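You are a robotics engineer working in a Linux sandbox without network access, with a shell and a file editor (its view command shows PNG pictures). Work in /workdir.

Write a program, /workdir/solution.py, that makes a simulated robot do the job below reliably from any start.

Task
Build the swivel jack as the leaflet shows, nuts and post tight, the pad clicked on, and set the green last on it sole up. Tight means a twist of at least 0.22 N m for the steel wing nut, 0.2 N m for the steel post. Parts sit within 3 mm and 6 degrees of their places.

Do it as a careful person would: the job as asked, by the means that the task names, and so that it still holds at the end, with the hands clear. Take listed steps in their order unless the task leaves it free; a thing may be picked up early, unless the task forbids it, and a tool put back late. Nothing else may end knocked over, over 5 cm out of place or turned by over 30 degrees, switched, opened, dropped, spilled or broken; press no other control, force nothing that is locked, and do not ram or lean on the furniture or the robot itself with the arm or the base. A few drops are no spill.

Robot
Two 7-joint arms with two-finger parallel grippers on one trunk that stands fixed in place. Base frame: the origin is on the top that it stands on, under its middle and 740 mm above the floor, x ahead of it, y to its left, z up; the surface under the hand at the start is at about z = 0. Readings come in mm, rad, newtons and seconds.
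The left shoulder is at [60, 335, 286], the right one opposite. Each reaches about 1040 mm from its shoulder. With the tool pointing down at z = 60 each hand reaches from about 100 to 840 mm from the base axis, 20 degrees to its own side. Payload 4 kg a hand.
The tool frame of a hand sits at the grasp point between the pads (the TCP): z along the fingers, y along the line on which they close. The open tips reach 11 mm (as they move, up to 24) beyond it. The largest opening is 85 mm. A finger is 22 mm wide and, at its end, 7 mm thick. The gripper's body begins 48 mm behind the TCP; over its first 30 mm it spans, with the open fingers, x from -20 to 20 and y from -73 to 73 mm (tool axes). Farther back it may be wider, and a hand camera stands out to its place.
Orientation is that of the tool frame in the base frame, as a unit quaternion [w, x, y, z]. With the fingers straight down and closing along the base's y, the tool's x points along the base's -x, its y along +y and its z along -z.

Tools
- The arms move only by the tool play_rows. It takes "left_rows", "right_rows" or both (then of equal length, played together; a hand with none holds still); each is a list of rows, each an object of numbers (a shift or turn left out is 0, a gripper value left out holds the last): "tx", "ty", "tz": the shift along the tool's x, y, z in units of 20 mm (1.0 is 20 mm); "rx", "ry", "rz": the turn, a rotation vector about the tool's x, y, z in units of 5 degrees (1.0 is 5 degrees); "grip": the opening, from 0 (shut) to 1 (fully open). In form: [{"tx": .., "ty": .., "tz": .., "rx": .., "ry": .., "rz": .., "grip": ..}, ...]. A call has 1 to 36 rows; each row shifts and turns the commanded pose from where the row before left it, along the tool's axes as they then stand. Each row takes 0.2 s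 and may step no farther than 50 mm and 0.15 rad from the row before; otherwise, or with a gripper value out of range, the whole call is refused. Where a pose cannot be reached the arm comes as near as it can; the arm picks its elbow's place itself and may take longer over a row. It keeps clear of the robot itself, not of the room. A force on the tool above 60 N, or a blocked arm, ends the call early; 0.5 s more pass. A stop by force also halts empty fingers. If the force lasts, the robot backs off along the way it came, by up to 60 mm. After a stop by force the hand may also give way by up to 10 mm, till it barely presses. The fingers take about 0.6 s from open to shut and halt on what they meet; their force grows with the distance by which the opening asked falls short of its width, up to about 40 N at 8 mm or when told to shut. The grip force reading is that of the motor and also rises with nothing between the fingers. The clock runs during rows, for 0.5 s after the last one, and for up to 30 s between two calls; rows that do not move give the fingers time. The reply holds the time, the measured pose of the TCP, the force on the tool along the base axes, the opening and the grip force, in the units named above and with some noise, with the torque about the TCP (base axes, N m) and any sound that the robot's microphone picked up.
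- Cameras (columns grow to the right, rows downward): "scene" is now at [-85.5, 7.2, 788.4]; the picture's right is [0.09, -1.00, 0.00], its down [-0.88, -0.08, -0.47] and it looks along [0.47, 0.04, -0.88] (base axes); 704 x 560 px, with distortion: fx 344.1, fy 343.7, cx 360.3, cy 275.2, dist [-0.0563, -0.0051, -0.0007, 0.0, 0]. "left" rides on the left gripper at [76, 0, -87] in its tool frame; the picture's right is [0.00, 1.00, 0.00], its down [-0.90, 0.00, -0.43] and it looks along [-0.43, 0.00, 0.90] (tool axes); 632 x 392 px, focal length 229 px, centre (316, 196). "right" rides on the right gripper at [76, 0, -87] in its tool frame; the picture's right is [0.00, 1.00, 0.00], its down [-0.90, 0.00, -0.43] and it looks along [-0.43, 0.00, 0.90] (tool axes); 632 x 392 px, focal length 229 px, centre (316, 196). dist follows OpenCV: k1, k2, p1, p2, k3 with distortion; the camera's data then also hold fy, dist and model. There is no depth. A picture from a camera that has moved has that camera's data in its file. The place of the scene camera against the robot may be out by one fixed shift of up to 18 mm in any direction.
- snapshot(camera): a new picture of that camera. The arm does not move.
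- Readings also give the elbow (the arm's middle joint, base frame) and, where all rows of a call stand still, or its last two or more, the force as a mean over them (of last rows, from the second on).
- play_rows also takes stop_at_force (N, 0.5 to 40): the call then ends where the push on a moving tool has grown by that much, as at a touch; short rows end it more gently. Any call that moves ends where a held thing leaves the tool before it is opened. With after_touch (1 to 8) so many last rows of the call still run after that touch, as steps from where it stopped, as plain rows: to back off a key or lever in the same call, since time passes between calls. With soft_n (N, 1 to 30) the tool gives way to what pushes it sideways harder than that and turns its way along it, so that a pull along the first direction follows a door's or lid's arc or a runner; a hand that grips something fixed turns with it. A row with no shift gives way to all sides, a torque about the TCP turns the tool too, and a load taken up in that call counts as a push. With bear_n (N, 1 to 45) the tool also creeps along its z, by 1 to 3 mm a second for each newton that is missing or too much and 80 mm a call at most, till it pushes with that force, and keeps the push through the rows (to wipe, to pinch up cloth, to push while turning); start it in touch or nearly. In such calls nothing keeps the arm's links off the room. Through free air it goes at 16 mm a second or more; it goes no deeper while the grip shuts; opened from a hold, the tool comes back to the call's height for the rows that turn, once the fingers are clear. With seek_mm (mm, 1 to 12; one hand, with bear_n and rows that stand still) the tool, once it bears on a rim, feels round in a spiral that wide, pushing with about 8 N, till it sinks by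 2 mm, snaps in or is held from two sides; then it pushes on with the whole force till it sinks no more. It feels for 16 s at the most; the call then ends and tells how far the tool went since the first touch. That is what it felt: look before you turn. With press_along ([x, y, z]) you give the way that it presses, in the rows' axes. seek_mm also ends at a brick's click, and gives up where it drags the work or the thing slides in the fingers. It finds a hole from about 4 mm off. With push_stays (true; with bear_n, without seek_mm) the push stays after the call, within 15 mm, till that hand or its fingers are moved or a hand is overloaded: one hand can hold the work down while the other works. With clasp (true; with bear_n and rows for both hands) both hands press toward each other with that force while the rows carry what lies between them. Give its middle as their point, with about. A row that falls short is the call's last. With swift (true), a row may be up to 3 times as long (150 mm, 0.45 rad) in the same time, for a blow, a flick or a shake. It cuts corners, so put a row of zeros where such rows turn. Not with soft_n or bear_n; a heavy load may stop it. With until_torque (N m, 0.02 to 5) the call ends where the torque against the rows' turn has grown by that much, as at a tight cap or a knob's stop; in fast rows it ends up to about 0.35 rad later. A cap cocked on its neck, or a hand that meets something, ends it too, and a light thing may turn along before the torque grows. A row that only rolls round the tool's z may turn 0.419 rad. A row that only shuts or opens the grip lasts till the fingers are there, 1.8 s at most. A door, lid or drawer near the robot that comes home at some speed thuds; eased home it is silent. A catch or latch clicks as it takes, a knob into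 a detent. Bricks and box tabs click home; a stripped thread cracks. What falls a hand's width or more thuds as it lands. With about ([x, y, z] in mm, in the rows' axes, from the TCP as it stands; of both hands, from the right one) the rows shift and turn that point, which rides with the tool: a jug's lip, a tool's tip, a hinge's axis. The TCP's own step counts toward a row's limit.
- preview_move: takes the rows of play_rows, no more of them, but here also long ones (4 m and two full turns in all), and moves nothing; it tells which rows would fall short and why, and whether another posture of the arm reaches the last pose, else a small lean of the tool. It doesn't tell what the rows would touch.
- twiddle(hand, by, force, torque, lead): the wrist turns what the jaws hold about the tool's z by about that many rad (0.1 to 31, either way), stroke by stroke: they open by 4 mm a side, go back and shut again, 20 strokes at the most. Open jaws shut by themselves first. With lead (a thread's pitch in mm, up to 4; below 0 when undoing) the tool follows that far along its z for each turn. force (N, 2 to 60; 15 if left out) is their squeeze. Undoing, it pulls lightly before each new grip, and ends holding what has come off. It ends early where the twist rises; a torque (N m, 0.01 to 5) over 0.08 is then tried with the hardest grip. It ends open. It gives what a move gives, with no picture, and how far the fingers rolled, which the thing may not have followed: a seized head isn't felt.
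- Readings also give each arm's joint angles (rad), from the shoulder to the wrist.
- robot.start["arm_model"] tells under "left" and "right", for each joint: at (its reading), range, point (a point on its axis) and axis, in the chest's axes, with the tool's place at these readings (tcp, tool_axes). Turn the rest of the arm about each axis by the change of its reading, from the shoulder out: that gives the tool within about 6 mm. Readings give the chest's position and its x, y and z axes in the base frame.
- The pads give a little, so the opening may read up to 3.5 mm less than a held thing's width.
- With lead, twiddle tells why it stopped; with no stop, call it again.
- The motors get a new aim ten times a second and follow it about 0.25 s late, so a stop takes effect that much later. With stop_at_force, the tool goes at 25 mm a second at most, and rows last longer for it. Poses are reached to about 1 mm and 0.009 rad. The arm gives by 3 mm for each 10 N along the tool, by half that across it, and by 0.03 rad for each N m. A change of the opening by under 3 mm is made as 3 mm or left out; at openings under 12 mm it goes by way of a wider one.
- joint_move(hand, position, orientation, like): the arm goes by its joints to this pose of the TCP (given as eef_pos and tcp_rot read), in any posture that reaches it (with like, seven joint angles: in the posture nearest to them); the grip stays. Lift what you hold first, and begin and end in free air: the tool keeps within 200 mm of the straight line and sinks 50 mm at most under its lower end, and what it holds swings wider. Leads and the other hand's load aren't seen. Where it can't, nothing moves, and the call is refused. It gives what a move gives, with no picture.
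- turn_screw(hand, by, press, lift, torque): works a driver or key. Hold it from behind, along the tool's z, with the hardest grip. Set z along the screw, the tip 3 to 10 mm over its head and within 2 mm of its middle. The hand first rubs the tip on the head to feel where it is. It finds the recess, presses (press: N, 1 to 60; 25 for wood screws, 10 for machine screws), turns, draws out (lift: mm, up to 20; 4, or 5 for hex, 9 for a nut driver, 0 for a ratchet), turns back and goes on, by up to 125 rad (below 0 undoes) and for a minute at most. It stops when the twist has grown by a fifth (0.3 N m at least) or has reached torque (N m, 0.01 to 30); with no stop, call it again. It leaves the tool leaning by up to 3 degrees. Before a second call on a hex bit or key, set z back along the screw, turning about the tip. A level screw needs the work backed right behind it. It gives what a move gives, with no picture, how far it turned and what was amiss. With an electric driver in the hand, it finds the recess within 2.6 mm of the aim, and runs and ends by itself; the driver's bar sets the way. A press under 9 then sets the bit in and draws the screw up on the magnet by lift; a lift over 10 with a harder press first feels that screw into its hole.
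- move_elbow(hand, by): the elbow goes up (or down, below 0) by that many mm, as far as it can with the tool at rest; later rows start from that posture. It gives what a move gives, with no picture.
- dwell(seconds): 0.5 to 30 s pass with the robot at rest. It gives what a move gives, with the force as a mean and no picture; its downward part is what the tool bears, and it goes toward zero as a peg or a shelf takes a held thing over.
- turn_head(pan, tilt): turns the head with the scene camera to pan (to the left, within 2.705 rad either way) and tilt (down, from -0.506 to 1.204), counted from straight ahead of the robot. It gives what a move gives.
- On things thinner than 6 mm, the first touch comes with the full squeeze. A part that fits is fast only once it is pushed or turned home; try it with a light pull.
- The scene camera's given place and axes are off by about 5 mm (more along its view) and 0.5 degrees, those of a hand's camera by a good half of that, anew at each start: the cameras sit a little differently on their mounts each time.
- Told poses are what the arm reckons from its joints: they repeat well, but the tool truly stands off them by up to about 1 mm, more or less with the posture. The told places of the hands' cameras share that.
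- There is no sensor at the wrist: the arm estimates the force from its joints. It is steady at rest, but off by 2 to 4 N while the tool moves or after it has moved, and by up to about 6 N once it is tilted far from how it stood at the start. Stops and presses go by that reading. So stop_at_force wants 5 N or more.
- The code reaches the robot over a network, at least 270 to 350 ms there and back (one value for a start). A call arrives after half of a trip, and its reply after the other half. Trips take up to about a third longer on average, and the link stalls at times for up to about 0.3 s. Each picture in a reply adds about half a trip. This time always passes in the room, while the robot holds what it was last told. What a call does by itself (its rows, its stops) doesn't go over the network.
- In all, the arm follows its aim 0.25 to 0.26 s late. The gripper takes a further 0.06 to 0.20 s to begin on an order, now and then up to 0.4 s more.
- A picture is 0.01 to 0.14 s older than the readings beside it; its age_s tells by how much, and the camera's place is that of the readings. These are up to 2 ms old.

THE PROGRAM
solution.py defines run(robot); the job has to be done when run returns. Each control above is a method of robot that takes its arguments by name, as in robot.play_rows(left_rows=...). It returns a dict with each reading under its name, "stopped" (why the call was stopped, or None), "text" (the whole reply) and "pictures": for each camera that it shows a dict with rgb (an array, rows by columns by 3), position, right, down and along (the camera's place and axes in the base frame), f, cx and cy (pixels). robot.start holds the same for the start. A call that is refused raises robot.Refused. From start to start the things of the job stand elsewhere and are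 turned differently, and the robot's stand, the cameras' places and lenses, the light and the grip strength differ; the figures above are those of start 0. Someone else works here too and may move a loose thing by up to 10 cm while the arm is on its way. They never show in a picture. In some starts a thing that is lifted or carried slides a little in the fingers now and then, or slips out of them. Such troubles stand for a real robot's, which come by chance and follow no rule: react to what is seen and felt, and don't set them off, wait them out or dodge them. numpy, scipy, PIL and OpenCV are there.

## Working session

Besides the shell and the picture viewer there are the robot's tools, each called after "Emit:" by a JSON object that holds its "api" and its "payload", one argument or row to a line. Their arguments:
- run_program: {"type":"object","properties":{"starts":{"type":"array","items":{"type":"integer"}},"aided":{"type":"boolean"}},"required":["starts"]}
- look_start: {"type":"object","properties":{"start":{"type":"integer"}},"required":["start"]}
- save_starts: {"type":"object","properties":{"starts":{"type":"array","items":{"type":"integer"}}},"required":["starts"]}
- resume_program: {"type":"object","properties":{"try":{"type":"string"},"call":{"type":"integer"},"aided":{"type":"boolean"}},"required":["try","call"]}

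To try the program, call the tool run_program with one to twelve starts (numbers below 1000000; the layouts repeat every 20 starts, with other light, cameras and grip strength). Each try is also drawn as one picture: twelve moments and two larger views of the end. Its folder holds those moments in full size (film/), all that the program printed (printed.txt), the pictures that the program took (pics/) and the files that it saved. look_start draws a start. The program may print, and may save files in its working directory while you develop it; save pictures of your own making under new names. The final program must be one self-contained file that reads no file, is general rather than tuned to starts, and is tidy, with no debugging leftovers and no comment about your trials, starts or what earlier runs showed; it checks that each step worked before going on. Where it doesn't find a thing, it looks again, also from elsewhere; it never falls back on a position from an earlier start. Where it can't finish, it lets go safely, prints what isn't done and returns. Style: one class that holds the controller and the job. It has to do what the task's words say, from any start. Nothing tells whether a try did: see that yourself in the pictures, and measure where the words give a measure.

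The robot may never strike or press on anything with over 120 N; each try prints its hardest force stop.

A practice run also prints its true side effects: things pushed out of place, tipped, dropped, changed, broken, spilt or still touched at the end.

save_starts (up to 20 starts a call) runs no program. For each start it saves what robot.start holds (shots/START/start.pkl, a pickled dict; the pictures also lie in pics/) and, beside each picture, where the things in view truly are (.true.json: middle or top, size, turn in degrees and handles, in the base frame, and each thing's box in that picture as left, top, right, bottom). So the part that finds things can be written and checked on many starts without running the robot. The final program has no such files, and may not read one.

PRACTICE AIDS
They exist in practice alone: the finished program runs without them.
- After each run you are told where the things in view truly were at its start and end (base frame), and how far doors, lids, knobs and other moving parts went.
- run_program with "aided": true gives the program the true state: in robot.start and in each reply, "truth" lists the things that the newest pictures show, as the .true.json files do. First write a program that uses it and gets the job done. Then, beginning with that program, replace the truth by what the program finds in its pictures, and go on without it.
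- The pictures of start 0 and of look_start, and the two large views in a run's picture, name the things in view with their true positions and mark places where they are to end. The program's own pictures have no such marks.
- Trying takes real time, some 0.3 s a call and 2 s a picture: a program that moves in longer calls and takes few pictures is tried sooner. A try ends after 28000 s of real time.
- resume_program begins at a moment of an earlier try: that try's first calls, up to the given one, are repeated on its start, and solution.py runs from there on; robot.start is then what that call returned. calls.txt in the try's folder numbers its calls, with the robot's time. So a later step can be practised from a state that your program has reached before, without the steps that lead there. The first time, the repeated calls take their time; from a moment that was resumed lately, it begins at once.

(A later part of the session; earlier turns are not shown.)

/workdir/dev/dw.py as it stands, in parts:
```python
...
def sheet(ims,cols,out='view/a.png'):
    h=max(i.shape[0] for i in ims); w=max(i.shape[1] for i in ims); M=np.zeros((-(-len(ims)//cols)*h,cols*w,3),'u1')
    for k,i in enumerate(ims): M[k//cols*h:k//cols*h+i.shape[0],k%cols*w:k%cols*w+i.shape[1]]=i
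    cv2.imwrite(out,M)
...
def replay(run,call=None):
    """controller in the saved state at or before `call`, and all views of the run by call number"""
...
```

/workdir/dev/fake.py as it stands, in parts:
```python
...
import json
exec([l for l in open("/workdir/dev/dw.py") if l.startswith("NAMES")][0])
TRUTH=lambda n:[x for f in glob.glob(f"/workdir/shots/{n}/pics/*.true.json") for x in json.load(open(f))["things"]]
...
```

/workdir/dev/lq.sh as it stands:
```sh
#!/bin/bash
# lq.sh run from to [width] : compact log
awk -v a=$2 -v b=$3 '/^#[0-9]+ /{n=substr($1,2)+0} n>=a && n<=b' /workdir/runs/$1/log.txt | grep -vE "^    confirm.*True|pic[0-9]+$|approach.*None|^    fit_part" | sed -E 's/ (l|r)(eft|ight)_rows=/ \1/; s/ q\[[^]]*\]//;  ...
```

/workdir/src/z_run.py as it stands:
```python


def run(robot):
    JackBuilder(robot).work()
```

```bash
cd /workdir; cat > /tmp/p1.py <<'E'
exec(open('/workdir/dev/dw.py').read())
J,V=replay('015_start5',126)
ks=[k for k in V if 128<=k<=280]; print(ks)
ims=[]
for k in (133,167,186,190,193,238,242,271):
    k=min(ks,key=lambda a:abs(a-k)); v=V[k]; im=cv2.resize(v.rgb[130:372,190:440,::-1],None,fx=1.8,fy=1.8,interpolation=cv2.INTER_CUBIC); cv2.putText(im,v.name,(2,12),0,.5,(0,255,255),1); ims.append(im)
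sheet(ims,4)
E
python3 /tmp/p1.py
```

```text
[129, 133, 142, 160, 163, 167, 177, 181, 186, 190, 193, 210, 214, 226, 229, 233, 238, 242, 245, 271, 274, 277]
```

View /workdir/view/a.png

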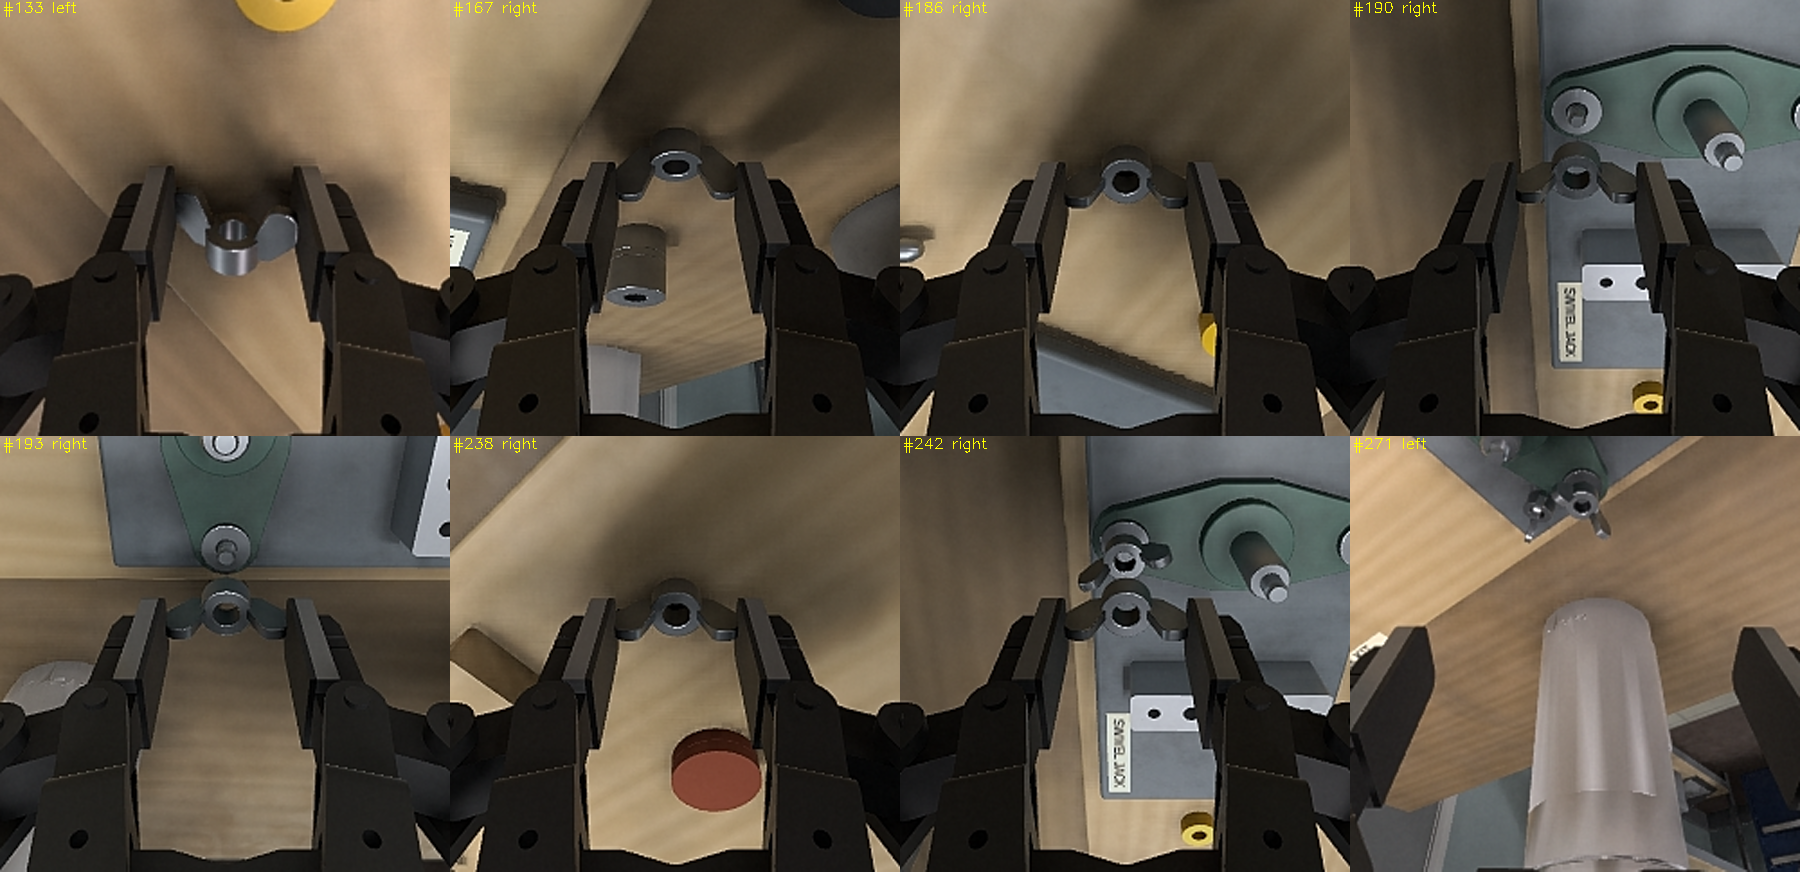

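```bash
cd /workdir; dev/lq.sh 015_start6 50 81 150; echo ......; dev/lq.sh 015_start6 165 185 150; echo .....; dev/lq.sh 014_start6 120 132 150;  echo ....; dev/lq.sh 014_start6 186 196 150; echo ....; dev/lq.sh 013_start8 56 64 150; echo ....; dev/lq.sh 013_start2 156 164 150
```

```text
 refit_bed [0.3 -0.1 0.1] yaw0.01 sup0.53 True
 refit index block [-0.1 ] sup0.36
 seated <index block [301.4 93.7 21.8 90.3] s0.37> left [301.2 93.8 21.7 90.3] -> True 
===== fit_part index block done at call 50 t 88.0
#52 t91 l5 p[305.8,307.6,100.6] F[0.3,-1.6,1.0] Mz-0.1 w85.1 
 approach <spindle foot [304.7 308.1 11.9 89.7] s0.24> . -> <plan left c1.2 at[306.7 308.1 36.4] lean12 slant12 open70> 
#55 t96 l14 sf=9 p[306.4,308.5,35.5] F[0.8,-0.2,1.2] Mz0.17 w70.4 
#56 t98 l1 p[306.6,308.4,35.8] F[0.9,-0.2,1.1] Mz0.17 w51.8 
 held spindle foot w51.8 in_hand [-3.7 0.2 -4. ] seems [-0.7 0.2 3.2] turn -0.5
#58 t100 l3 p[306.7,307.9,75.7] F[0.1,-0.4,0.1] Mz-0.04 w26.2 r3 the held thing left the tool
#59 t101 l1 p[306.9,307.9,75.8] F[0.1,-0.1,1.0] Mz-0.04 w16.0 
 take -> False 
#60 t102 l1 p[307.1,307.9,75.8] F[0.7,-0.4,1.1] Mz-0.03 w16.0 
#62 t103 l2 p[346.9,350.3,64.2] F[-3.0,-4.5,11.9] Mz0.05 w16.0 
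#63 t104 l11 sf=7 p[347.3,350.7,64.2] F[-2.6,-2.2,4.3] Mz0.01 w16.0 r2 FORCE
#64 t106 l1 p[349.7,351.9,64.1] F[-0.4,-0.8,1.4] Mz0.01 w60.8 
#65 t108 l4 p[349.0,351.3,124.4] F[0.7,0.7,-0.5] Mz-0.06 w60.8 
 put_down left -> None 
#67 t109 l2 p[345.8,351.3,100.7] F[1.0,0.0,1.5] Mz0.07 w85.1 
 approach <spindle foot [338.4 350.7 11.9 91. ] s0.29> . -> <plan left c1.0 at[338.4 350.7 34.6] lean0 slant0 open70> 
#70 t114 l15 sf=9 p[339.2,350.7,34.1] F[1.2,-0.1,1.0] Mz0.16 w70.4 
#71 t116 l1 p[339.1,350.7,34.3] F[1.8,0.1,0.3] Mz-0.01 w51.8 
 held spindle foot w51.8 in_hand [-1.1 0.2 -5.9] seems [-1.4 0.2 2.3] turn -1.0
#73 t118 l3 p[339.0,350.9,74.8] F[0.3,1.1,-6.9] Mz-0.04 w51.8 
 take -> True 
#75 t120 l4 p[302.4,182.3,106.5] F[-0.2,1.2,-5.9] Mz0.1 w51.8 
 regard spindle foot still [-0.2 0.1 0.4] turn -0.2 sup 0.37
 refit_bed [0.2 0.5 0.5] yaw0.01 sup0.58 True
#77 t121 l3 p[302.5,182.4,74.1] F[0.6,-0.1,-4.5] Mz0.22 w51.8 
#78 t125 l11 sf=9 p[303.4,182.4,46.3] F[0.1,0.3,-3.5] Mz0.2 w51.8 r11 FORCE
 lower h=1.4 of 26 off(tool) [0.7 0.1]
 slide_in left . [302.7 182.5 44.9 180. -0.5 -2.1] -> True 
#79 t126 l1 p[303.7,182.3,46.3] F[-0.5,0.0,0.5] Mz0.13 w61.4 
#80 t128 l4 p[303.6,182.5,116.9] F[-0.8,-0.2,-0.4] Mz-0.02 w61.4 
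 refit_bed [-0.2 -0.3 -0.1] yaw-0.01 sup0.54 True
 refit spindle foot [0. 0. 0.] sup0.26
 seated <spindle foot [301.6 182. 22.2 90.1] s0.29> left [301.8 182.3 22.3 90.1] -> True 
===== fit_part spindle foot done at call 81 t 128.0
......
#165 t272 r15 sf=9 p[334.4,-250.2,47.3] F[0.9,-0.1,0.8] Mz0.08 w56.0 
#166 t274 r1 p[334.6,-250.1,47.7] F[0.7,-0.1,0.9] Mz0.08 w38.1 
 held wing nut w38.1 in_hand [1.1 0.1 25. ] seems [-0.5 0. 1.2] turn 0.9
#168 t276 r3 p[334.9,-249.5,87.5] F[0.2,-0.2,-1.9] Mz-0.01 w38.1 
 take -> True 
#170 t282 r21 p[248.4,181.5,117.9] F[1.3,-0.4,-0.8] Mz0.14 w38.1 
 regard wing nut still [-0.5 -0.1 0.1] turn -1.6 sup 0.50
 refit_bed [1.1 -0.6 0.3] yaw0.12 sup0.48 True
 refit thread [-0.2 0.2 -0. ] sup0.35
#173 t286 r12 p[246.5,181.3,118.1] F[-0.1,0.7,-0.7] Mz0.14 w38.1 
#176 t289 r12 p[249.5,181.1,117.7] F[-0.1,1.1,-0.9] Mz0.02 w0.0 r11 the held thing left the tool
 pinpoint moved [-0.7 0.5 -0. ] share(tool) [0.2 0.2 0. ] sup0.50
#177 t290 r1 p[249.6,181.1,117.6] F[-0.4,0.8,-1.3] Mz0.03 w0.0 
#179 t296 r26 p[334.1,-639.9,290.1] F[-0.1,1.2,-0.9] Mz0.0 w0.0 
#181 t301 l12 p[238.2,192.5,171.4] F[-1.2,-0.2,-0.1] Mz0.04 w85.1 
 spot -> None <wing nut [162.4 146.3 0. 142. ] s0.32> <wing nut [208. 27.4 8.2 85.3 -33.9 -33.9] s0.30>
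#184 t306 l12 p[336.4,638.6,290.6] F[-0.4,-0.1,-0.3] Mz-0.12 w85.1 
.....
 approach <wing nut [345.6 -267.2 20.2 71.5 -57.1 -30.7] s0.29> . -> <plan left c6.8 at[330.7 -276.4 34.8] lean90 slant0 open56> 
#122 t212 l15 sf=9 p[330.7,-276.7,35.1] F[0.2,0.4,0.0] Mz0.15 w56.0 
#123 t214 l1 p[330.7,-276.9,36.0] F[0.3,0.7,2.5] Mz0.14 w36.8 
#124 t215 l3 p[331.0,-277.1,76.0] F[1.0,0.6,-2.6] Mz-0.12 w36.8 
 take -> True 
#126 t221 l17 p[336.8,-268.2,73.1] F[0.2,3.6,3.1] Mz-0.2 w36.8 
#127 t222 l3 p[336.8,-267.9,44.1] F[-0.2,2.7,4.2] Mz0.05 w36.8 
#128 t224 l6 sf=6 p[337.7,-267.8,38.2] F[-0.5,3.5,4.6] Mz-0.03 w14.1 r6 the held thing left the tool
 lower h=0.6 of 4 off(tool) [0.6 -0.3]
 set_down left . [337.5 -267.8 37.6 86.6 -86.6 56.2] -> False 
#129 t225 l3 p[337.9,-267.5,53.3] F[-0.6,3.4,2.3] Mz-0.05 w0.0 
#130 t229 move_elbow hand=left by=132.68673161342906 p[337.4,-267.8,53.7] F[0.7,4.0,2.8] Mz-0.18 w0.0 
#132 t237 l29 p[396.7,560.5,289.0] F[-1.0,-0.7,-0.3] Mz-0.03 w0.0 
....
#188 t332 l12 p[378.3,322.5,112.5] F[-0.3,0.9,0.3] Mz-0.05 w85.1 
 pinpoint moved [-0.3 -0.2 -0. ] share(tool) [1.2 0.3 -0. ] sup0.29
 approach <wing nut [377.7 322.5 12. 18.4] s0.22> . -> <plan left c2.0 at[377.2 323.5 47.8] lean0 slant0 open56> 
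#189 t336 l14 sf=9 p[377.6,323.5,47.9] F[-0.7,0.5,0.3] Mz0.14 w56.0 
#190 t337 l1 p[377.7,323.5,48.1] F[-0.7,0.6,0.4] Mz0.13 w38.1 
#191 t339 l3 p[377.1,323.9,87.9] F[0.2,0.2,-1.4] Mz-0.09 w38.1 
 take -> True 
#193 t343 l18 p[254.8,188.5,153.2] F[1.1,1.2,-0.5] Mz0.1 w17.3 r17 the held thing left the tool
#195 t346 l10 p[243.1,198.4,169.9] F[0.5,0.4,-0.8] Mz-0.08 w85.1 
 spot -> None <wing nut [208.9 27.5 8.2 85.2 -34.3 -34.3] s0.31> <wing nut [172.5 272.2 8.2 91.5 -21.4 -50. ] s0.28>
....
#57 t106 l13 p[14.1,-202.5,88.8] F[0.1,0.6,1.4] Mz-0.08 w85.1 
 approach <bearing ring [13.9 -203.7 -0. 1. ] s0.54> . -> <plan left c1.4 at[13.9 -203.7 24.5] lean0 slant0 open58> 
#60 t111 l14 sf=9 p[13.9,-203.4,24.4] F[-0.7,-0.5,1.0] Mz0.06 w58.3 
#61 t113 l1 p[13.9,-203.3,24.3] F[-0.9,-0.4,1.4] Mz0.06 w38.8 
#62 t114 l3 p[14.2,-203.7,64.7] F[0.3,0.9,0.4] Mz-0.1 w0.0 r3 the held thing left the tool
 take -> False 
#64 t120 l21 p[400.4,559.1,289.1] F[0.4,-0.3,0.1] Mz-0.04 w0.0 
....
#156 t340 r8 bear_n=3 ut=0.25 p[357.7,166.9,62.3] F[8.0,-18.6,4.8] Mz0.19 w15.9 
#157 t345 r10 p[351.6,187.4,63.1] F[6.0,-9.5,1.5] Mz-0.31 w46.4 
#158 t347 r1 p[349.1,190.3,63.7] F[3.4,-5.9,2.1] Mz0.0 w0.0 
#159 t357 r8 bear_n=3 ut=0.25 p[348.9,190.0,57.6] F[3.0,-6.0,3.2] Mz0.03 w0.0 
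#160 t362 r10 p[351.0,185.0,57.1] F[1.5,-0.3,0.4] Mz0.14 w45.9 
#161 t364 r1 p[352.5,183.6,57.8] F[1.7,-3.6,0.5] Mz0.12 w0.0 
#162 t365 r8 bear_n=3 ut=0.25 p[351.1,182.7,57.7] F[1.5,-1.7,1.4] Mz0.04 w0.0 r1 the held thing left the tool
#163 t366 dwell seconds=0.5 p[351.1,182.8,57.7] F[1.4,-1.6,1.3] Mz0.05 w0.0 
 TORQUE stop 0.05 0.05
#164 t368 r1 p[352.1,183.1,58.1] F[1.6,-1.6,0.8] Mz0.11 w45.9 
```

```bash
cd /workdir; for r in runs/01[345]_*; do echo "$r $(stat -c '%y' $r/solution.py | cut -c9-16) $(stat -c '%y' $r/log.txt | cut -c9-16) $(tail -1 $r/log.txt) $(grep -E '^#' $r/log.txt | tail -1 | cut -d' ' -f2)"; done; cat dev/harness.py; cat dev/s_full.py; cat dev/mk.py; cat dev/ed.py
```

```text
runs/013_start0 02 04:42 02 05:02 end 182 cpu 32.527681495 c0
runs/013_start1 02 04:42 02 04:56 end 336 cpu 50.169943122 c0
runs/013_start2 02 04:42 02 05:19 end 839 cpu 102.334279251 c0
runs/013_start3 02 04:42 02 05:12 end 454 cpu 25.500372983 c0
runs/013_start4 02 04:42 02 05:05 end 299 cpu 44.2051947 c0
runs/013_start5 02 04:42 02 05:08 end 484 cpu 54.416341542 t644
runs/013_start6 02 04:42 02 04:57 end 170 cpu 49.941929672 c0
runs/013_start8 02 04:42 02 04:55 end 165 cpu 25.590836999 c0
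runs/014_start0 02 05:44 02 06:57 end 629 cpu 53.710449415 t1205
runs/014_start1 02 05:44 02 07:25 end 847 cpu 111.977139463 c0
runs/014_start5 02 05:44 02 06:50 end 821 cpu 150.307756778 t1312
runs/014_start6 02 05:44 02 06:34 end 644 cpu 178.87488846 c0
runs/015_start0 02 18:14 02 18:30 end 244 cpu 22.086396186 t485
runs/015_start1 02 18:14 02 19:15 end 703 cpu 47.332455491 t1291
runs/015_start5 02 18:14 02 18:32 end 393 cpu 56.632880697 t758
runs/015_start6 02 18:14 02 19:18 end 834 cpu 75.593354897 t1567

# ---- dev harness
import pickle, time, traceback, sys
np.set_printoptions(suppress=True, precision=1, linewidth=220)
def rv(T): return np.r_[T[:3,3],np.degrees(Rotation.from_matrix(T[:3,:3]).as_rotvec())]
class Proxy:
    def __init__(s, robot, base=0):
        s.r=robot; s.pics=0; s.h='left'; s.start=robot.start; s.Refused=robot.Refused; s.n=base; s.rec=[s.strip(robot.start)]; s.f=open('log.txt','w'); s.t=robot.start.get('time_s',0); s.cpu=time.process_time()
    def strip(s,o): return {k:({c:{a:b for a,b in p.items() if a!='rgb'} for c,p in v.items()} if k=='pictures' else v) for k,v in o.items()}
    def log(s,*a): print(*a,file=s.f,flush=True)
    def __getattr__(s,name):
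        def f(**kw):
            cpu=time.process_time()-s.cpu
            try: o=getattr(s.r,name)(**kw)
            except s.Refused as e: s.n+=1; s.log('REFUSED',name,e); s.rec.append(str(e)); raise
            s.rec.append(s.strip(o)); s.cpu=time.process_time()
            s.n+=1; s.rec[-1]['kw']=kw; s.rec[-1]['name']=name
            h=s.h=kw.get('hand') or ('left' if 'left_rows' in kw else 'right' if 'right_rows' in kw else s.h); opt={k:(len(v) if k.endswith('rows') else v) for k,v in kw.items() if k not in('position','orientation','like','press_along')}
            if h+'_eef_pos' in o:
                s.t=o['time_s']; extra=[l for l in o['text'].split('\n') if not l.startswith(('left_','right_','left joints','right joints','time_s','chest','head','truth'))]
                s.log(f"#{s.n} t{s.t:.0f} c{cpu:.0f} {name if name!='play_rows' else ''} {' '.join(f'{k}={v}' for k,v in opt.items())} p{o[h+'_eef_pos']} F{o[h+'_wrist_force']} M{o[h+'_moment']} w{o[h+'_gripper_width']} g{o[h+'_grasp_force']} q{np.round(o[h+'_joint angles'],1).tolist()}",' '.join(extra).replace("the force on the tool changed by as much as was asked; the commanded pose now lies on the row's line, as far along as the tool got","FORCE")[:330])
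            elif name=='snapshot': s.pics+=1; s.log(f'#{s.n} c{cpu:.0f} pic{s.pics}')
            elif 'every row is in' not in o['text']: s.log(f"#{s.n} c{cpu:.1f} {name} {opt}", o['text'][:200].replace('\n',' ') if name!='snapshot' and 'every row is in' not in o['text'] else '')
            return o
        return f
def state_of(J):
    def th(t): return {k:v for k,v in vars(t).items() if k not in('shape','views')}
    return dict(mount=J.mount,wood=J.wood,home=J.fixtures[-1][1],things=[th(t) for t in J.things])
def restore(J,st):
    J.mount,J.wood=st['mount'],st['wood']; J.set_out(st['home']); J.things=[Record(**t,shape=KINDS.get(t['name'],BED),views=[]) for t in st['things']]; J.bed=J.things[0]
    for t in J.things:
        t.score=getattr(t,'score',1.0)
        if t.hand: J.held[t.hand]=t
def brief(x):
    if isinstance(x,np.ndarray) and x.shape==(4,4): return str(rv(x))
    if isinstance(x,Record):
        if hasattr(x,'name') and hasattr(x,'T'): return f"<{x.name} {rv(x.T)} s{getattr(x,'score',0):.2f}>"
        if hasattr(x,'grip'): return f"<plan {x.hand} c{x.cost:.1f} at{rv(x.at)[:3]} lean{tilt_of(x.grip@pose(turn=(0,180,0))):.0f} slant{tilt_of(x.at@pose(turn=(0,180,0))):.0f} open{x.opening}>"
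        return '.'
    if isinstance(x,(float,np.floating)): return f'{x:.2f}'
    if isinstance(x,(list,tuple)): return '['+' '.join(map(brief,x[:4]))+']'
    return str(x)[:40]
def instrument(J,P):
    def wrap(name):
        g=getattr(J,name)
        def f(*a,**k):
            before={id(t):(t.T,getattr(t,'in_hand',None)) for t in J.things}; bed=J.bed.T if J.bed else None
            ob=getattr(a[1],'on_bed',None) if name=='refit' else None
            if name=='regard': t=J.held[a[0]]; o,os_=t.in_hand,t.seems
            washeld=name=='put_down' and J.held[a[0]]
            r=g(*a,**k); extra=''
            if name=='regard':
                sup,S=J.seeming(a[0],t.seems,a[1],(3,2,2)); mid=t.shape.middle
                P.log(f"    regard {t.name} {'SLID' if t.in_hand is not o else 'still'} {apply(S,mid)-apply(os_,mid)} turn {(os_[:3,:3]@turn_between(os_,S))[1]:.1f} sup {sup:.2f}"); return r
            if name=='note_held':
                t=a[1]; P.log(f"    held {t.name} w{t.width} in_hand {apply(t.in_hand,t.shape.middle)} seems {apply(t.seems,t.shape.middle)-apply(t.in_hand,t.shape.middle)} turn {(t.in_hand[:3,:3]@turn_between(t.in_hand,t.seems))[1]:.1f}"); return r
            if name=='untwist' and not r: return r
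            if name=='put_down' and not washeld: return r
            if name=='refit_bed': P.log(f"    refit_bed {(J.bed.T-bed)[:3,3]} yaw{yaw_between(bed,J.bed.T):.2f} sup{edge_support(BED,J.bed.T,[a[0]],J.obstacles(J.bed)+J.carried()):.2f} {r}"); return r
            if name=='pinpoint': P.log(f"    pinpoint moved {(r[0]-a[2])[:3,3]} share(tool) {J.tool(a[0])[:3,:3].T@r[1]} sup{edge_support(a[1],r[0],[a[3]],a[4]()):.2f}"); return r
            if name=='lower': P.log(f"    lower h={J.height_over(a[0],a[1]):.1f} of {a[2]} off(tool) {(J.tool(a[0])[:3,:3].T@(J.tool(a[0])-a[1])[:3,3])[:2]}"); return r
            if name=='refit':
                if a[1] is not J.bed: P.log(f"    refit {a[1].name} {(a[1].T-J.bed.T@ob)[:3,3]} sup{edge_support(a[1].shape,a[1].T,[a[0]],J.in_front_of(a[1])):.2f}")
                return r
            if name=='confirm': extra=f"by {a[0].T[:3,3]-before[id(a[0])][0][:3,3]}"
            if name=='spot': extra=' '.join(brief(t) for t in J.things if id(t) not in before)
            if name!='spot' or extra: P.log('   ',name,' '.join(map(brief,a)) if name not in('refit','spot') else '','->',brief(r),extra)
            if name in STEPS: pickle.dump(state_of(J),open(f'state_{P.n}.pkl','wb')); P.log('=====',name,brief(a[0]) if a else '',f'done at call {P.n} t {P.t}')
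            return r
        setattr(J,name,f)
    for name in TRACED+STEPS:
        if hasattr(J,name): wrap(name)
LAYOUTS={0: [444, 119, 295], 1: [482, 251, 311], 2: [369, 75, 325], 3: [442, 125, 253], 4: [433, 156, 294], 5: [407, 214, 299], 6: [364, 96, 340], 7: [438, 142, 349], 8: [413, 201, 346], 9: [458, -46, 360], 10: [470, 274, 328], 11: [468, 276, 257], 12: [411, 207, 313], 13: [422, 182, 284], 14: [404, 221, 332], 15: [449, 98, 317], 16: [460, -15, 361], 17: [456, 296, 343], 18: [443, 123, 280], 19: [435, 150, 355]}
def layout(P): return min(LAYOUTS,key=lambda n:np.abs(np.array(LAYOUTS[n])-P.start['left_eef_pos']).sum())
STEPS=['survey','fit_part','set_last']
TRACED=['spot','confirm','approach','take','regard','refit','lower','slide_in','seated','untwist','hand_over','screw_on','click_on','start_in','lock_arm','nudge','note_held','put_down','set_down','holds_fast','tighten','shun','refit_bed','pinpoint','twist','find_bed_again']
def run(robot):
    P=Proxy(robot,RESUME[0] if RESUME else 0); J=JackBuilder(P); instrument(J,P)
    try:
        if RESUME: restore(J,pickle.loads(RESUME[1]))
        script(J,P)
    except Exception:
        P.log(traceback.format_exc()); print(traceback.format_exc()[-300:])
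    finally:
        pickle.dump(state_of(J),open(f'state_{P.n}.pkl','wb')); pickle.dump(P.rec,open('replies.pkl','wb')); P.log('end',P.n,'cpu',time.process_time())
def script(J,P): P.log("layout",layout(P)); J.work()
"""mk.py [script.py [run call]] : builds solution.py; 'final' builds it without the harness"""
import sys,glob
src=''.join(open(f).read() for f in sorted(glob.glob('/workdir/src/[a-k]_*.py')))
if sys.argv[1:]==['final']: out=src+open('/workdir/src/z_run.py').read()
else:
    out=src+open('/workdir/dev/harness.py').read()
    out+=open(sys.argv[1]).read() if len(sys.argv)>1 else 'def script(J,P): J.build()\n'
    out+='RESUME=%r\n'%(None if len(sys.argv)<3 else (int(sys.argv[3]),open(f'/workdir/runs/{sys.argv[2]}/state_{sys.argv[3]}.pkl','rb').read()),)
open('/workdir/solution.py','w').write(out); compile(out,'s','exec')
def sub(f,a,b,n=1):
    f='/workdir/'+f; s=open(f).read(); assert s.count(a)>=1,(f,a); assert n!=1 or s.count(a)==1,(f,a,s.count(a)); open(f,'w').write(s.replace(a,b))
def span(f,a,b,new):
    f='/workdir/'+f; s=open(f).read(); i=s.index(a); j=s.index(b,i) if b else len(s); open(f,'w').write(s[:i]+new+s[j:])
A,K,C,D,E,G,H,I,B=('src/'+n+'.py' for n in 'a_geo b_kit c_vis d_find e_arm g_class h_job i_put k_build'.split())
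```

```bash
cd /workdir; cat src/e_arm.py; cat dev/fake.py
```

```text
# ---------------------------------------------------------------- the arms and hands

SHOULDERS = {"left": np.array([60.0, 335.0, 286.0]), "right": np.array([60.0, -335.0, 286.0])}
UPPER_ARM, FOREARM, WRIST = 420.8, 314.4, 309.5
JOINT_RANGE = np.array([[-3.05, -2.19, -3.05, 0.04, -3.05, -2.04, -3.05], [3.05, 2.19, 3.05, 2.53, 3.05, 2.04, 3.05]])
CAMERA = np.array([76.0, 0.0, -87.0])
FULLY_OPEN = 85.0
GIVE = 0.3  # mm per newton along the tool
LEANS = [0] + [side * lean for lean in (12, 24, 36, 43, 50, 66, 78, 90, 102, 114, 130) for side in (1, -1)]


def partner(hand):
    return "right" if hand == "left" else "left"


def finger_tip(width):
    """How far the tips reach beyond the TCP at this opening."""
    return np.sqrt(57.15 ** 2 - (width / 2 - 5.8) ** 2) - 32.8


@lru_cache(maxsize=None)
def hand_model(width):
    half, tip, knuckle = width / 2, finger_tip(width), 65 + width / 8.5
    finger = [(half, tip), (half + 7, tip), (half + 13, tip - 30), (half, tip - 38)]
    links = [(half + 3, tip - 38), (half + 16, tip - 28), (half + 35, tip - 40), (knuckle, -57), (knuckle, -85),
             (12, -85), (12, -60)]
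    pieces = [[(x, side * y, z) for y, z in outline for x in (-thick, thick)]
              for outline, thick in ((finger, 11), (links, 20)) for side in (-1, 1)]
    pieces += [np.vstack([box((-20, 20), (-42, 42), (-47,)), turned((42, -66), (42, -160), sides=12)]),
               turned((50, -160), (50, -360), sides=12), box((44, 102), (-19, 19), (-130, -72)),
               box((-60, -30), (-28, 28), (-118, -68)), box((30, 85), (-49, 49), (-162, -124))]
    shape = model([(GREY, piece) for piece in pieces], step=9)
    shape.in_view = Record(solids=shape.solids[:5])
    return shape


def hand_shape(width):
    return hand_model(int(np.clip(round(width), 0, FULLY_OPEN)))


def wrist_of(T):
    return T[:3, 3] - WRIST * T[:3, 2]


def euler_pairs(M):
    """Both z-y-z angle triples of each rotation."""
    a, c = np.arctan2(M[:, 1, 2], M[:, 0, 2]), np.arctan2(M[:, 2, 1], -M[:, 2, 0])
    b = np.arccos(np.clip(M[:, 2, 2], -1, 1))
    both = np.stack([np.c_[a, b, c], np.c_[a + np.pi, -b, c + np.pi]], 1)
    return (both + np.pi) % (2 * np.pi) - np.pi


def postures(hand, T):
    """Joint angles that put the tool at T, each with a strain that grows toward limits and a low elbow."""
    span = wrist_of(T) - SHOULDERS[hand]
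    length = np.linalg.norm(span)
    if not 252 < length < UPPER_ARM + FOREARM - 12:
        return np.zeros((1, 7)), np.array([np.inf])
    way, swivel = span / length, np.radians(np.arange(-60.0, 61, 15))[:, None]
    along = (UPPER_ARM ** 2 - FOREARM ** 2 + length ** 2) / (2 * length)
    high = unit(UP - way * way[2])
    out = np.cos(swivel) * high + np.sin(swivel) * np.cross(way, high)
    elbow = way * along + np.sqrt(UPPER_ARM ** 2 - along ** 2) * out
    upper, fore, hinge = elbow / UPPER_ARM, (span - elbow) / FOREARM, np.cross(out, way)
    first, second = (np.stack([np.cross(hinge, link), hinge, link], -1) for link in (upper, fore))
    joints = np.zeros((len(swivel), 2, 2, 7))
    joints[..., :3] = euler_pairs(first)[:, :, None]
    joints[..., 3] = np.arccos(upper[0] @ fore[0])
    joints[..., 4:] = euler_pairs(second.transpose(0, 2, 1) @ (T[:3, :3] * (-1, -1, 1)))[:, None]
    side = 1 if hand == "left" else -1
    joints = joints.reshape(-1, 7) * (-side, 1, side, 1, side, 1, side)
    room = np.minimum(joints - JOINT_RANGE[0], JOINT_RANGE[1] - joints)
    strain = (10 * np.maximum(0, 0.5 - room - 0.25 * np.eye(7)[3]) ** 2).sum(1) + np.repeat(swivel ** 2, 4)
    strain += 2 * np.maximum(0, np.abs(joints[:, [2, 4]]) - 1.4).sum(1) + max(0, length - 620) / 70
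    return joints, np.where(room.min(1) > 0.03, strain, np.inf)


def strain_at(hand, *poses):
    return max(postures(hand, T)[1].min() for T in poses)


def wrapped(angle):
    return (angle + 180) % 360 - 180


def yaw_between(A, B):
    """The turn about the vertical that brings A nearest to B."""
    R = B[:3, :3] @ A[:3, :3].T
    return np.degrees(np.arctan2(R[1, 0] - R[0, 1], R[0, 0] + R[1, 1]))


def bearing(hand, T):
    return heading(wrist_of(T) - SHOULDERS[hand])


def winding(hand, T):
    """About how far the wrist is rolled from the middle of its range, where the camera faces outward."""
    return wrapped(yaw_between(pointing_down(180), T) - bearing(hand, T))


def overwound(hand, T):
    return max(0, abs(winding(hand, T)) - 140) / 15


def between(A, B, step=45.0, turn_step=8.0, yaw=None, count=None):
    """Poses from A (left out) to B on a straight line, turning by `yaw` about the vertical on the way."""
    yaw = yaw_between(A, B) if yaw is None else yaw
    rest, shift = turn_between(spin(yaw) @ A, B), B[:3, 3] - A[:3, 3]
    count = count or max(1, np.ceil(max(np.linalg.norm(shift) / step, (abs(yaw) + np.linalg.norm(rest)) / turn_step)))
    return [pose(A[:3, 3] + t * shift, (spin(t * yaw) @ A @ pose(turn=t * rest))[:3, :3])
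            for t in np.arange(1, count + 1) / count]


def unwound(hand, A, B):
    """The turn about the vertical from A to B that keeps the wrist within its range."""
    short = yaw_between(A, B)
    roll = winding(hand, B) - winding(hand, A) + wrapped(bearing(hand, B) - bearing(hand, A))
    return short + 360 * round((roll - short) / 360)


def upright(T):
    return twisted(T, 0, tip_over(T[:3, 2], -UP), T[:3, 3])


def course(hand, start, goal, height=0.0, detour=0.0, pace=(45.0, 8.0), erect=True):
    """A way up to the height, across and down again. Far moves are best made erect, so that the wrist can't flip."""
    high = [shifted(T, max(0, height - T[2, 3]) * UP) for T in (start, goal)]
    far, turn = gap(start, goal)
    level = [upright(T) if erect and slant_of(T) > 25 and (far > 150 or turn > 30) else T for T in high]
    outward = unit((start[:3, 3] + goal[:3, 3] - 2 * SHOULDERS[hand]) * (1, 1, 0) + (150, 0, 0))
    middle = [shifted(between(*level, yaw=unwound(hand, *level), count=2)[0], detour * outward)] * (detour > 0)
    corners, way = [start, high[0], level[0], *middle, level[1], high[1], goal], [start]
    for A, B in zip(corners, corners[1:]):
        if max(gap(A, B)) > 0.01:
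            way += between(A, B, *pace, unwound(hand, A, B))
    return way


def rolled(T, angle, step=23.0):
    """Poses that roll the tool about its own z, clockwise as seen from behind."""
    count = np.ceil(abs(angle) / step)
    return [T @ spin(angle * i / count) for i in np.arange(1, count + 1)]


def part_way(A, B, share):
    return A @ pose(share * (inverse(A) @ B)[:3, 3], share * turn_between(A, B))


def rows_through(poses):
    """The rows of play_rows that lead from the first pose through the others."""
    steps = [np.r_[(inverse(A) @ B)[:3, 3] / 20, turn_between(A, B) / 5] for A, B in zip(poses, poses[1:])]
    return [dict(zip(("tx", "ty", "tz", "rx", "ry", "rz"), step.round(5).tolist())) for step in steps]


def parked(hand, reach=410, height=290, lean=0):
    outward = spin(48 if hand == "left" else -48)
    return shifted(outward @ pose((reach, 0, height)) @ pointing_down(180, lean), SHOULDERS[hand] * (1, 1, 0))


def viewing(point, yaw, lean, distance):
    """The tool's pose from which its camera sees the point well clear of the fingers."""
    T = pointing_down(yaw, lean)
    return shifted(T, point - apply(T, CAMERA + distance * unit(np.array([-0.25, 0.0, 1.0]))))


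import sys,os,pickle,glob
os.makedirs('/tmp/fk',exist_ok=True); os.chdir('/tmp/fk')
exec(compile(open('/workdir/solution.py').read(),'/workdir/solution.py','exec'))
class Fake:
    class Refused(Exception): pass
    def __init__(s,n):
        s.start=pickle.load(open(f'/workdir/shots/{n}/start.pkl','rb')); s.r={k:v for k,v in s.start.items() if k!='pictures'}; s.r['text']=''; s.r['stopped']=None
        s.T={h:pose(s.r[h+'_eef_pos'],Rotation.from_quat(np.roll(s.r[h+'_tcp_rot'],-1)).as_matrix()) for h in HANDS}
    def out(s):
        for h in HANDS: s.r[h+'_eef_pos']=s.T[h][:3,3].round(1).tolist(); s.r[h+'_tcp_rot']=np.roll(Rotation.from_matrix(s.T[h][:3,:3]).as_quat(),1).tolist()
        return dict(s.r)
    def play_rows(s,**k):
        for h in HANDS:
            for r in k.get(h+'_rows',()):
                d=np.array([r.get(a,0) for a in ('tx','ty','tz','rx','ry','rz')]); assert np.linalg.norm(d[:3])<=2.5 and (np.linalg.norm(d[3:])<=1.718 or abs(d[5])<4.8 and np.abs(d[3:5]).max()<1e-3),d
                s.T[h]=s.T[h]@pose(d[:3]*20,d[3:]*5); s.r['time_s']+=.2
                if 'grip' in r: s.r[h+'_gripper_width']=r['grip']*85 or (JJ.held[h].width if JJ.held[h] else s.w)
        s.r['time_s']+=.85; o=s.out(); o['heard']='snap'
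        return o
    def preview_move(s,**k): return dict(text='every row is in reach')
    def snapshot(s,camera): return dict(pictures=s.start['pictures'],text='')
    def joint_move(s,hand,position,orientation,like): s.T[hand]=pose(position,Rotation.from_quat(np.roll(orientation,-1)).as_matrix()); return s.out()
    def __getattr__(s,n): return lambda **k: s.out()
fit=lambda shape,T,*a,**k:T
edge_support=lambda *a,**k:.5
def survey(J):
    global JJ; JJ=J; restore(J,pickle.load(open(STATE.replace('N',str(N)),'rb'))); print('missing',J.missing())
_loose=JackBuilder.loose
def loose(J,name,near=None):
    if not any(t.name==name and not t.built for t in J.things):
        c=[t for t in TRUTH(N) if NAMES.get(t["name"])==name]; sh=KINDS[name]; print("adding",name)
        p=c[0]["centre"] if c else (330,-200,0); J.things.append(Record(name=name,shape=sh,T=J.settled(sh,pose(p,LYING if c and c[0]["tilt"]>80 else (0,0,0))@pose(-sh.middle)),score=.3,hand=None,built=False,views=[]))
    return _loose(J,name,near)
JackBuilder.loose=loose
import json
exec([l for l in open("/workdir/dev/dw.py") if l.startswith("NAMES")][0])
TRUTH=lambda n:[x for f in glob.glob(f"/workdir/shots/{n}/pics/*.true.json") for x in json.load(open(f))["things"]]
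JackBuilder.survey=survey; JackBuilder.review=lambda *a:None
_take=JackBuilder.take
def take(J,t,p): J.robot.r.w=p.width; r=_take(J,t,p); J.robot.r.w=57; return r
JackBuilder.take=take
_go=JackBuilder.go
def go(J,hand,goal,then=(),opening=None):
    r=_go(J,hand,goal,then,opening)
    if not r and os.environ.get('DBG'):
        a=J.aimed[hand]; print('NO ROUTE',hand,rv(a),rv(goal),'ends',J.room(hand,a,30),J.room(hand,goal,30),strain_at(hand,goal))
        for h in (0,max(a[2,3],goal[2,3])+70,max(a[2,3],goal[2,3])+180):
            print('  ',round(h),[(round(float(strain_at(hand,T)),1),round(J.room(hand,T,21))) for T in course(hand,a,goal,h,0)])
    return r
JackBuilder.go=go
STATE=sys.argv[1]
JackBuilder.holds_fast=lambda *a:True; JackBuilder.twist=lambda *a:.4; JackBuilder.raise_elbow=lambda *a:False; JackBuilder.untwist=lambda *a:False; JackBuilder.refit=lambda J,v,t:setattr(t,'T',J.bed.T@t.on_bed) if t is not J.bed else None
for n in map(int,sys.argv[2:]): N=n; print('layout',n); run(Fake(n)); os.system(f'cp log.txt log{n}.txt; grep -E "FAILED|Error|^end|untwist|shun|put_down|nudge|take.*False" log.txt')
```

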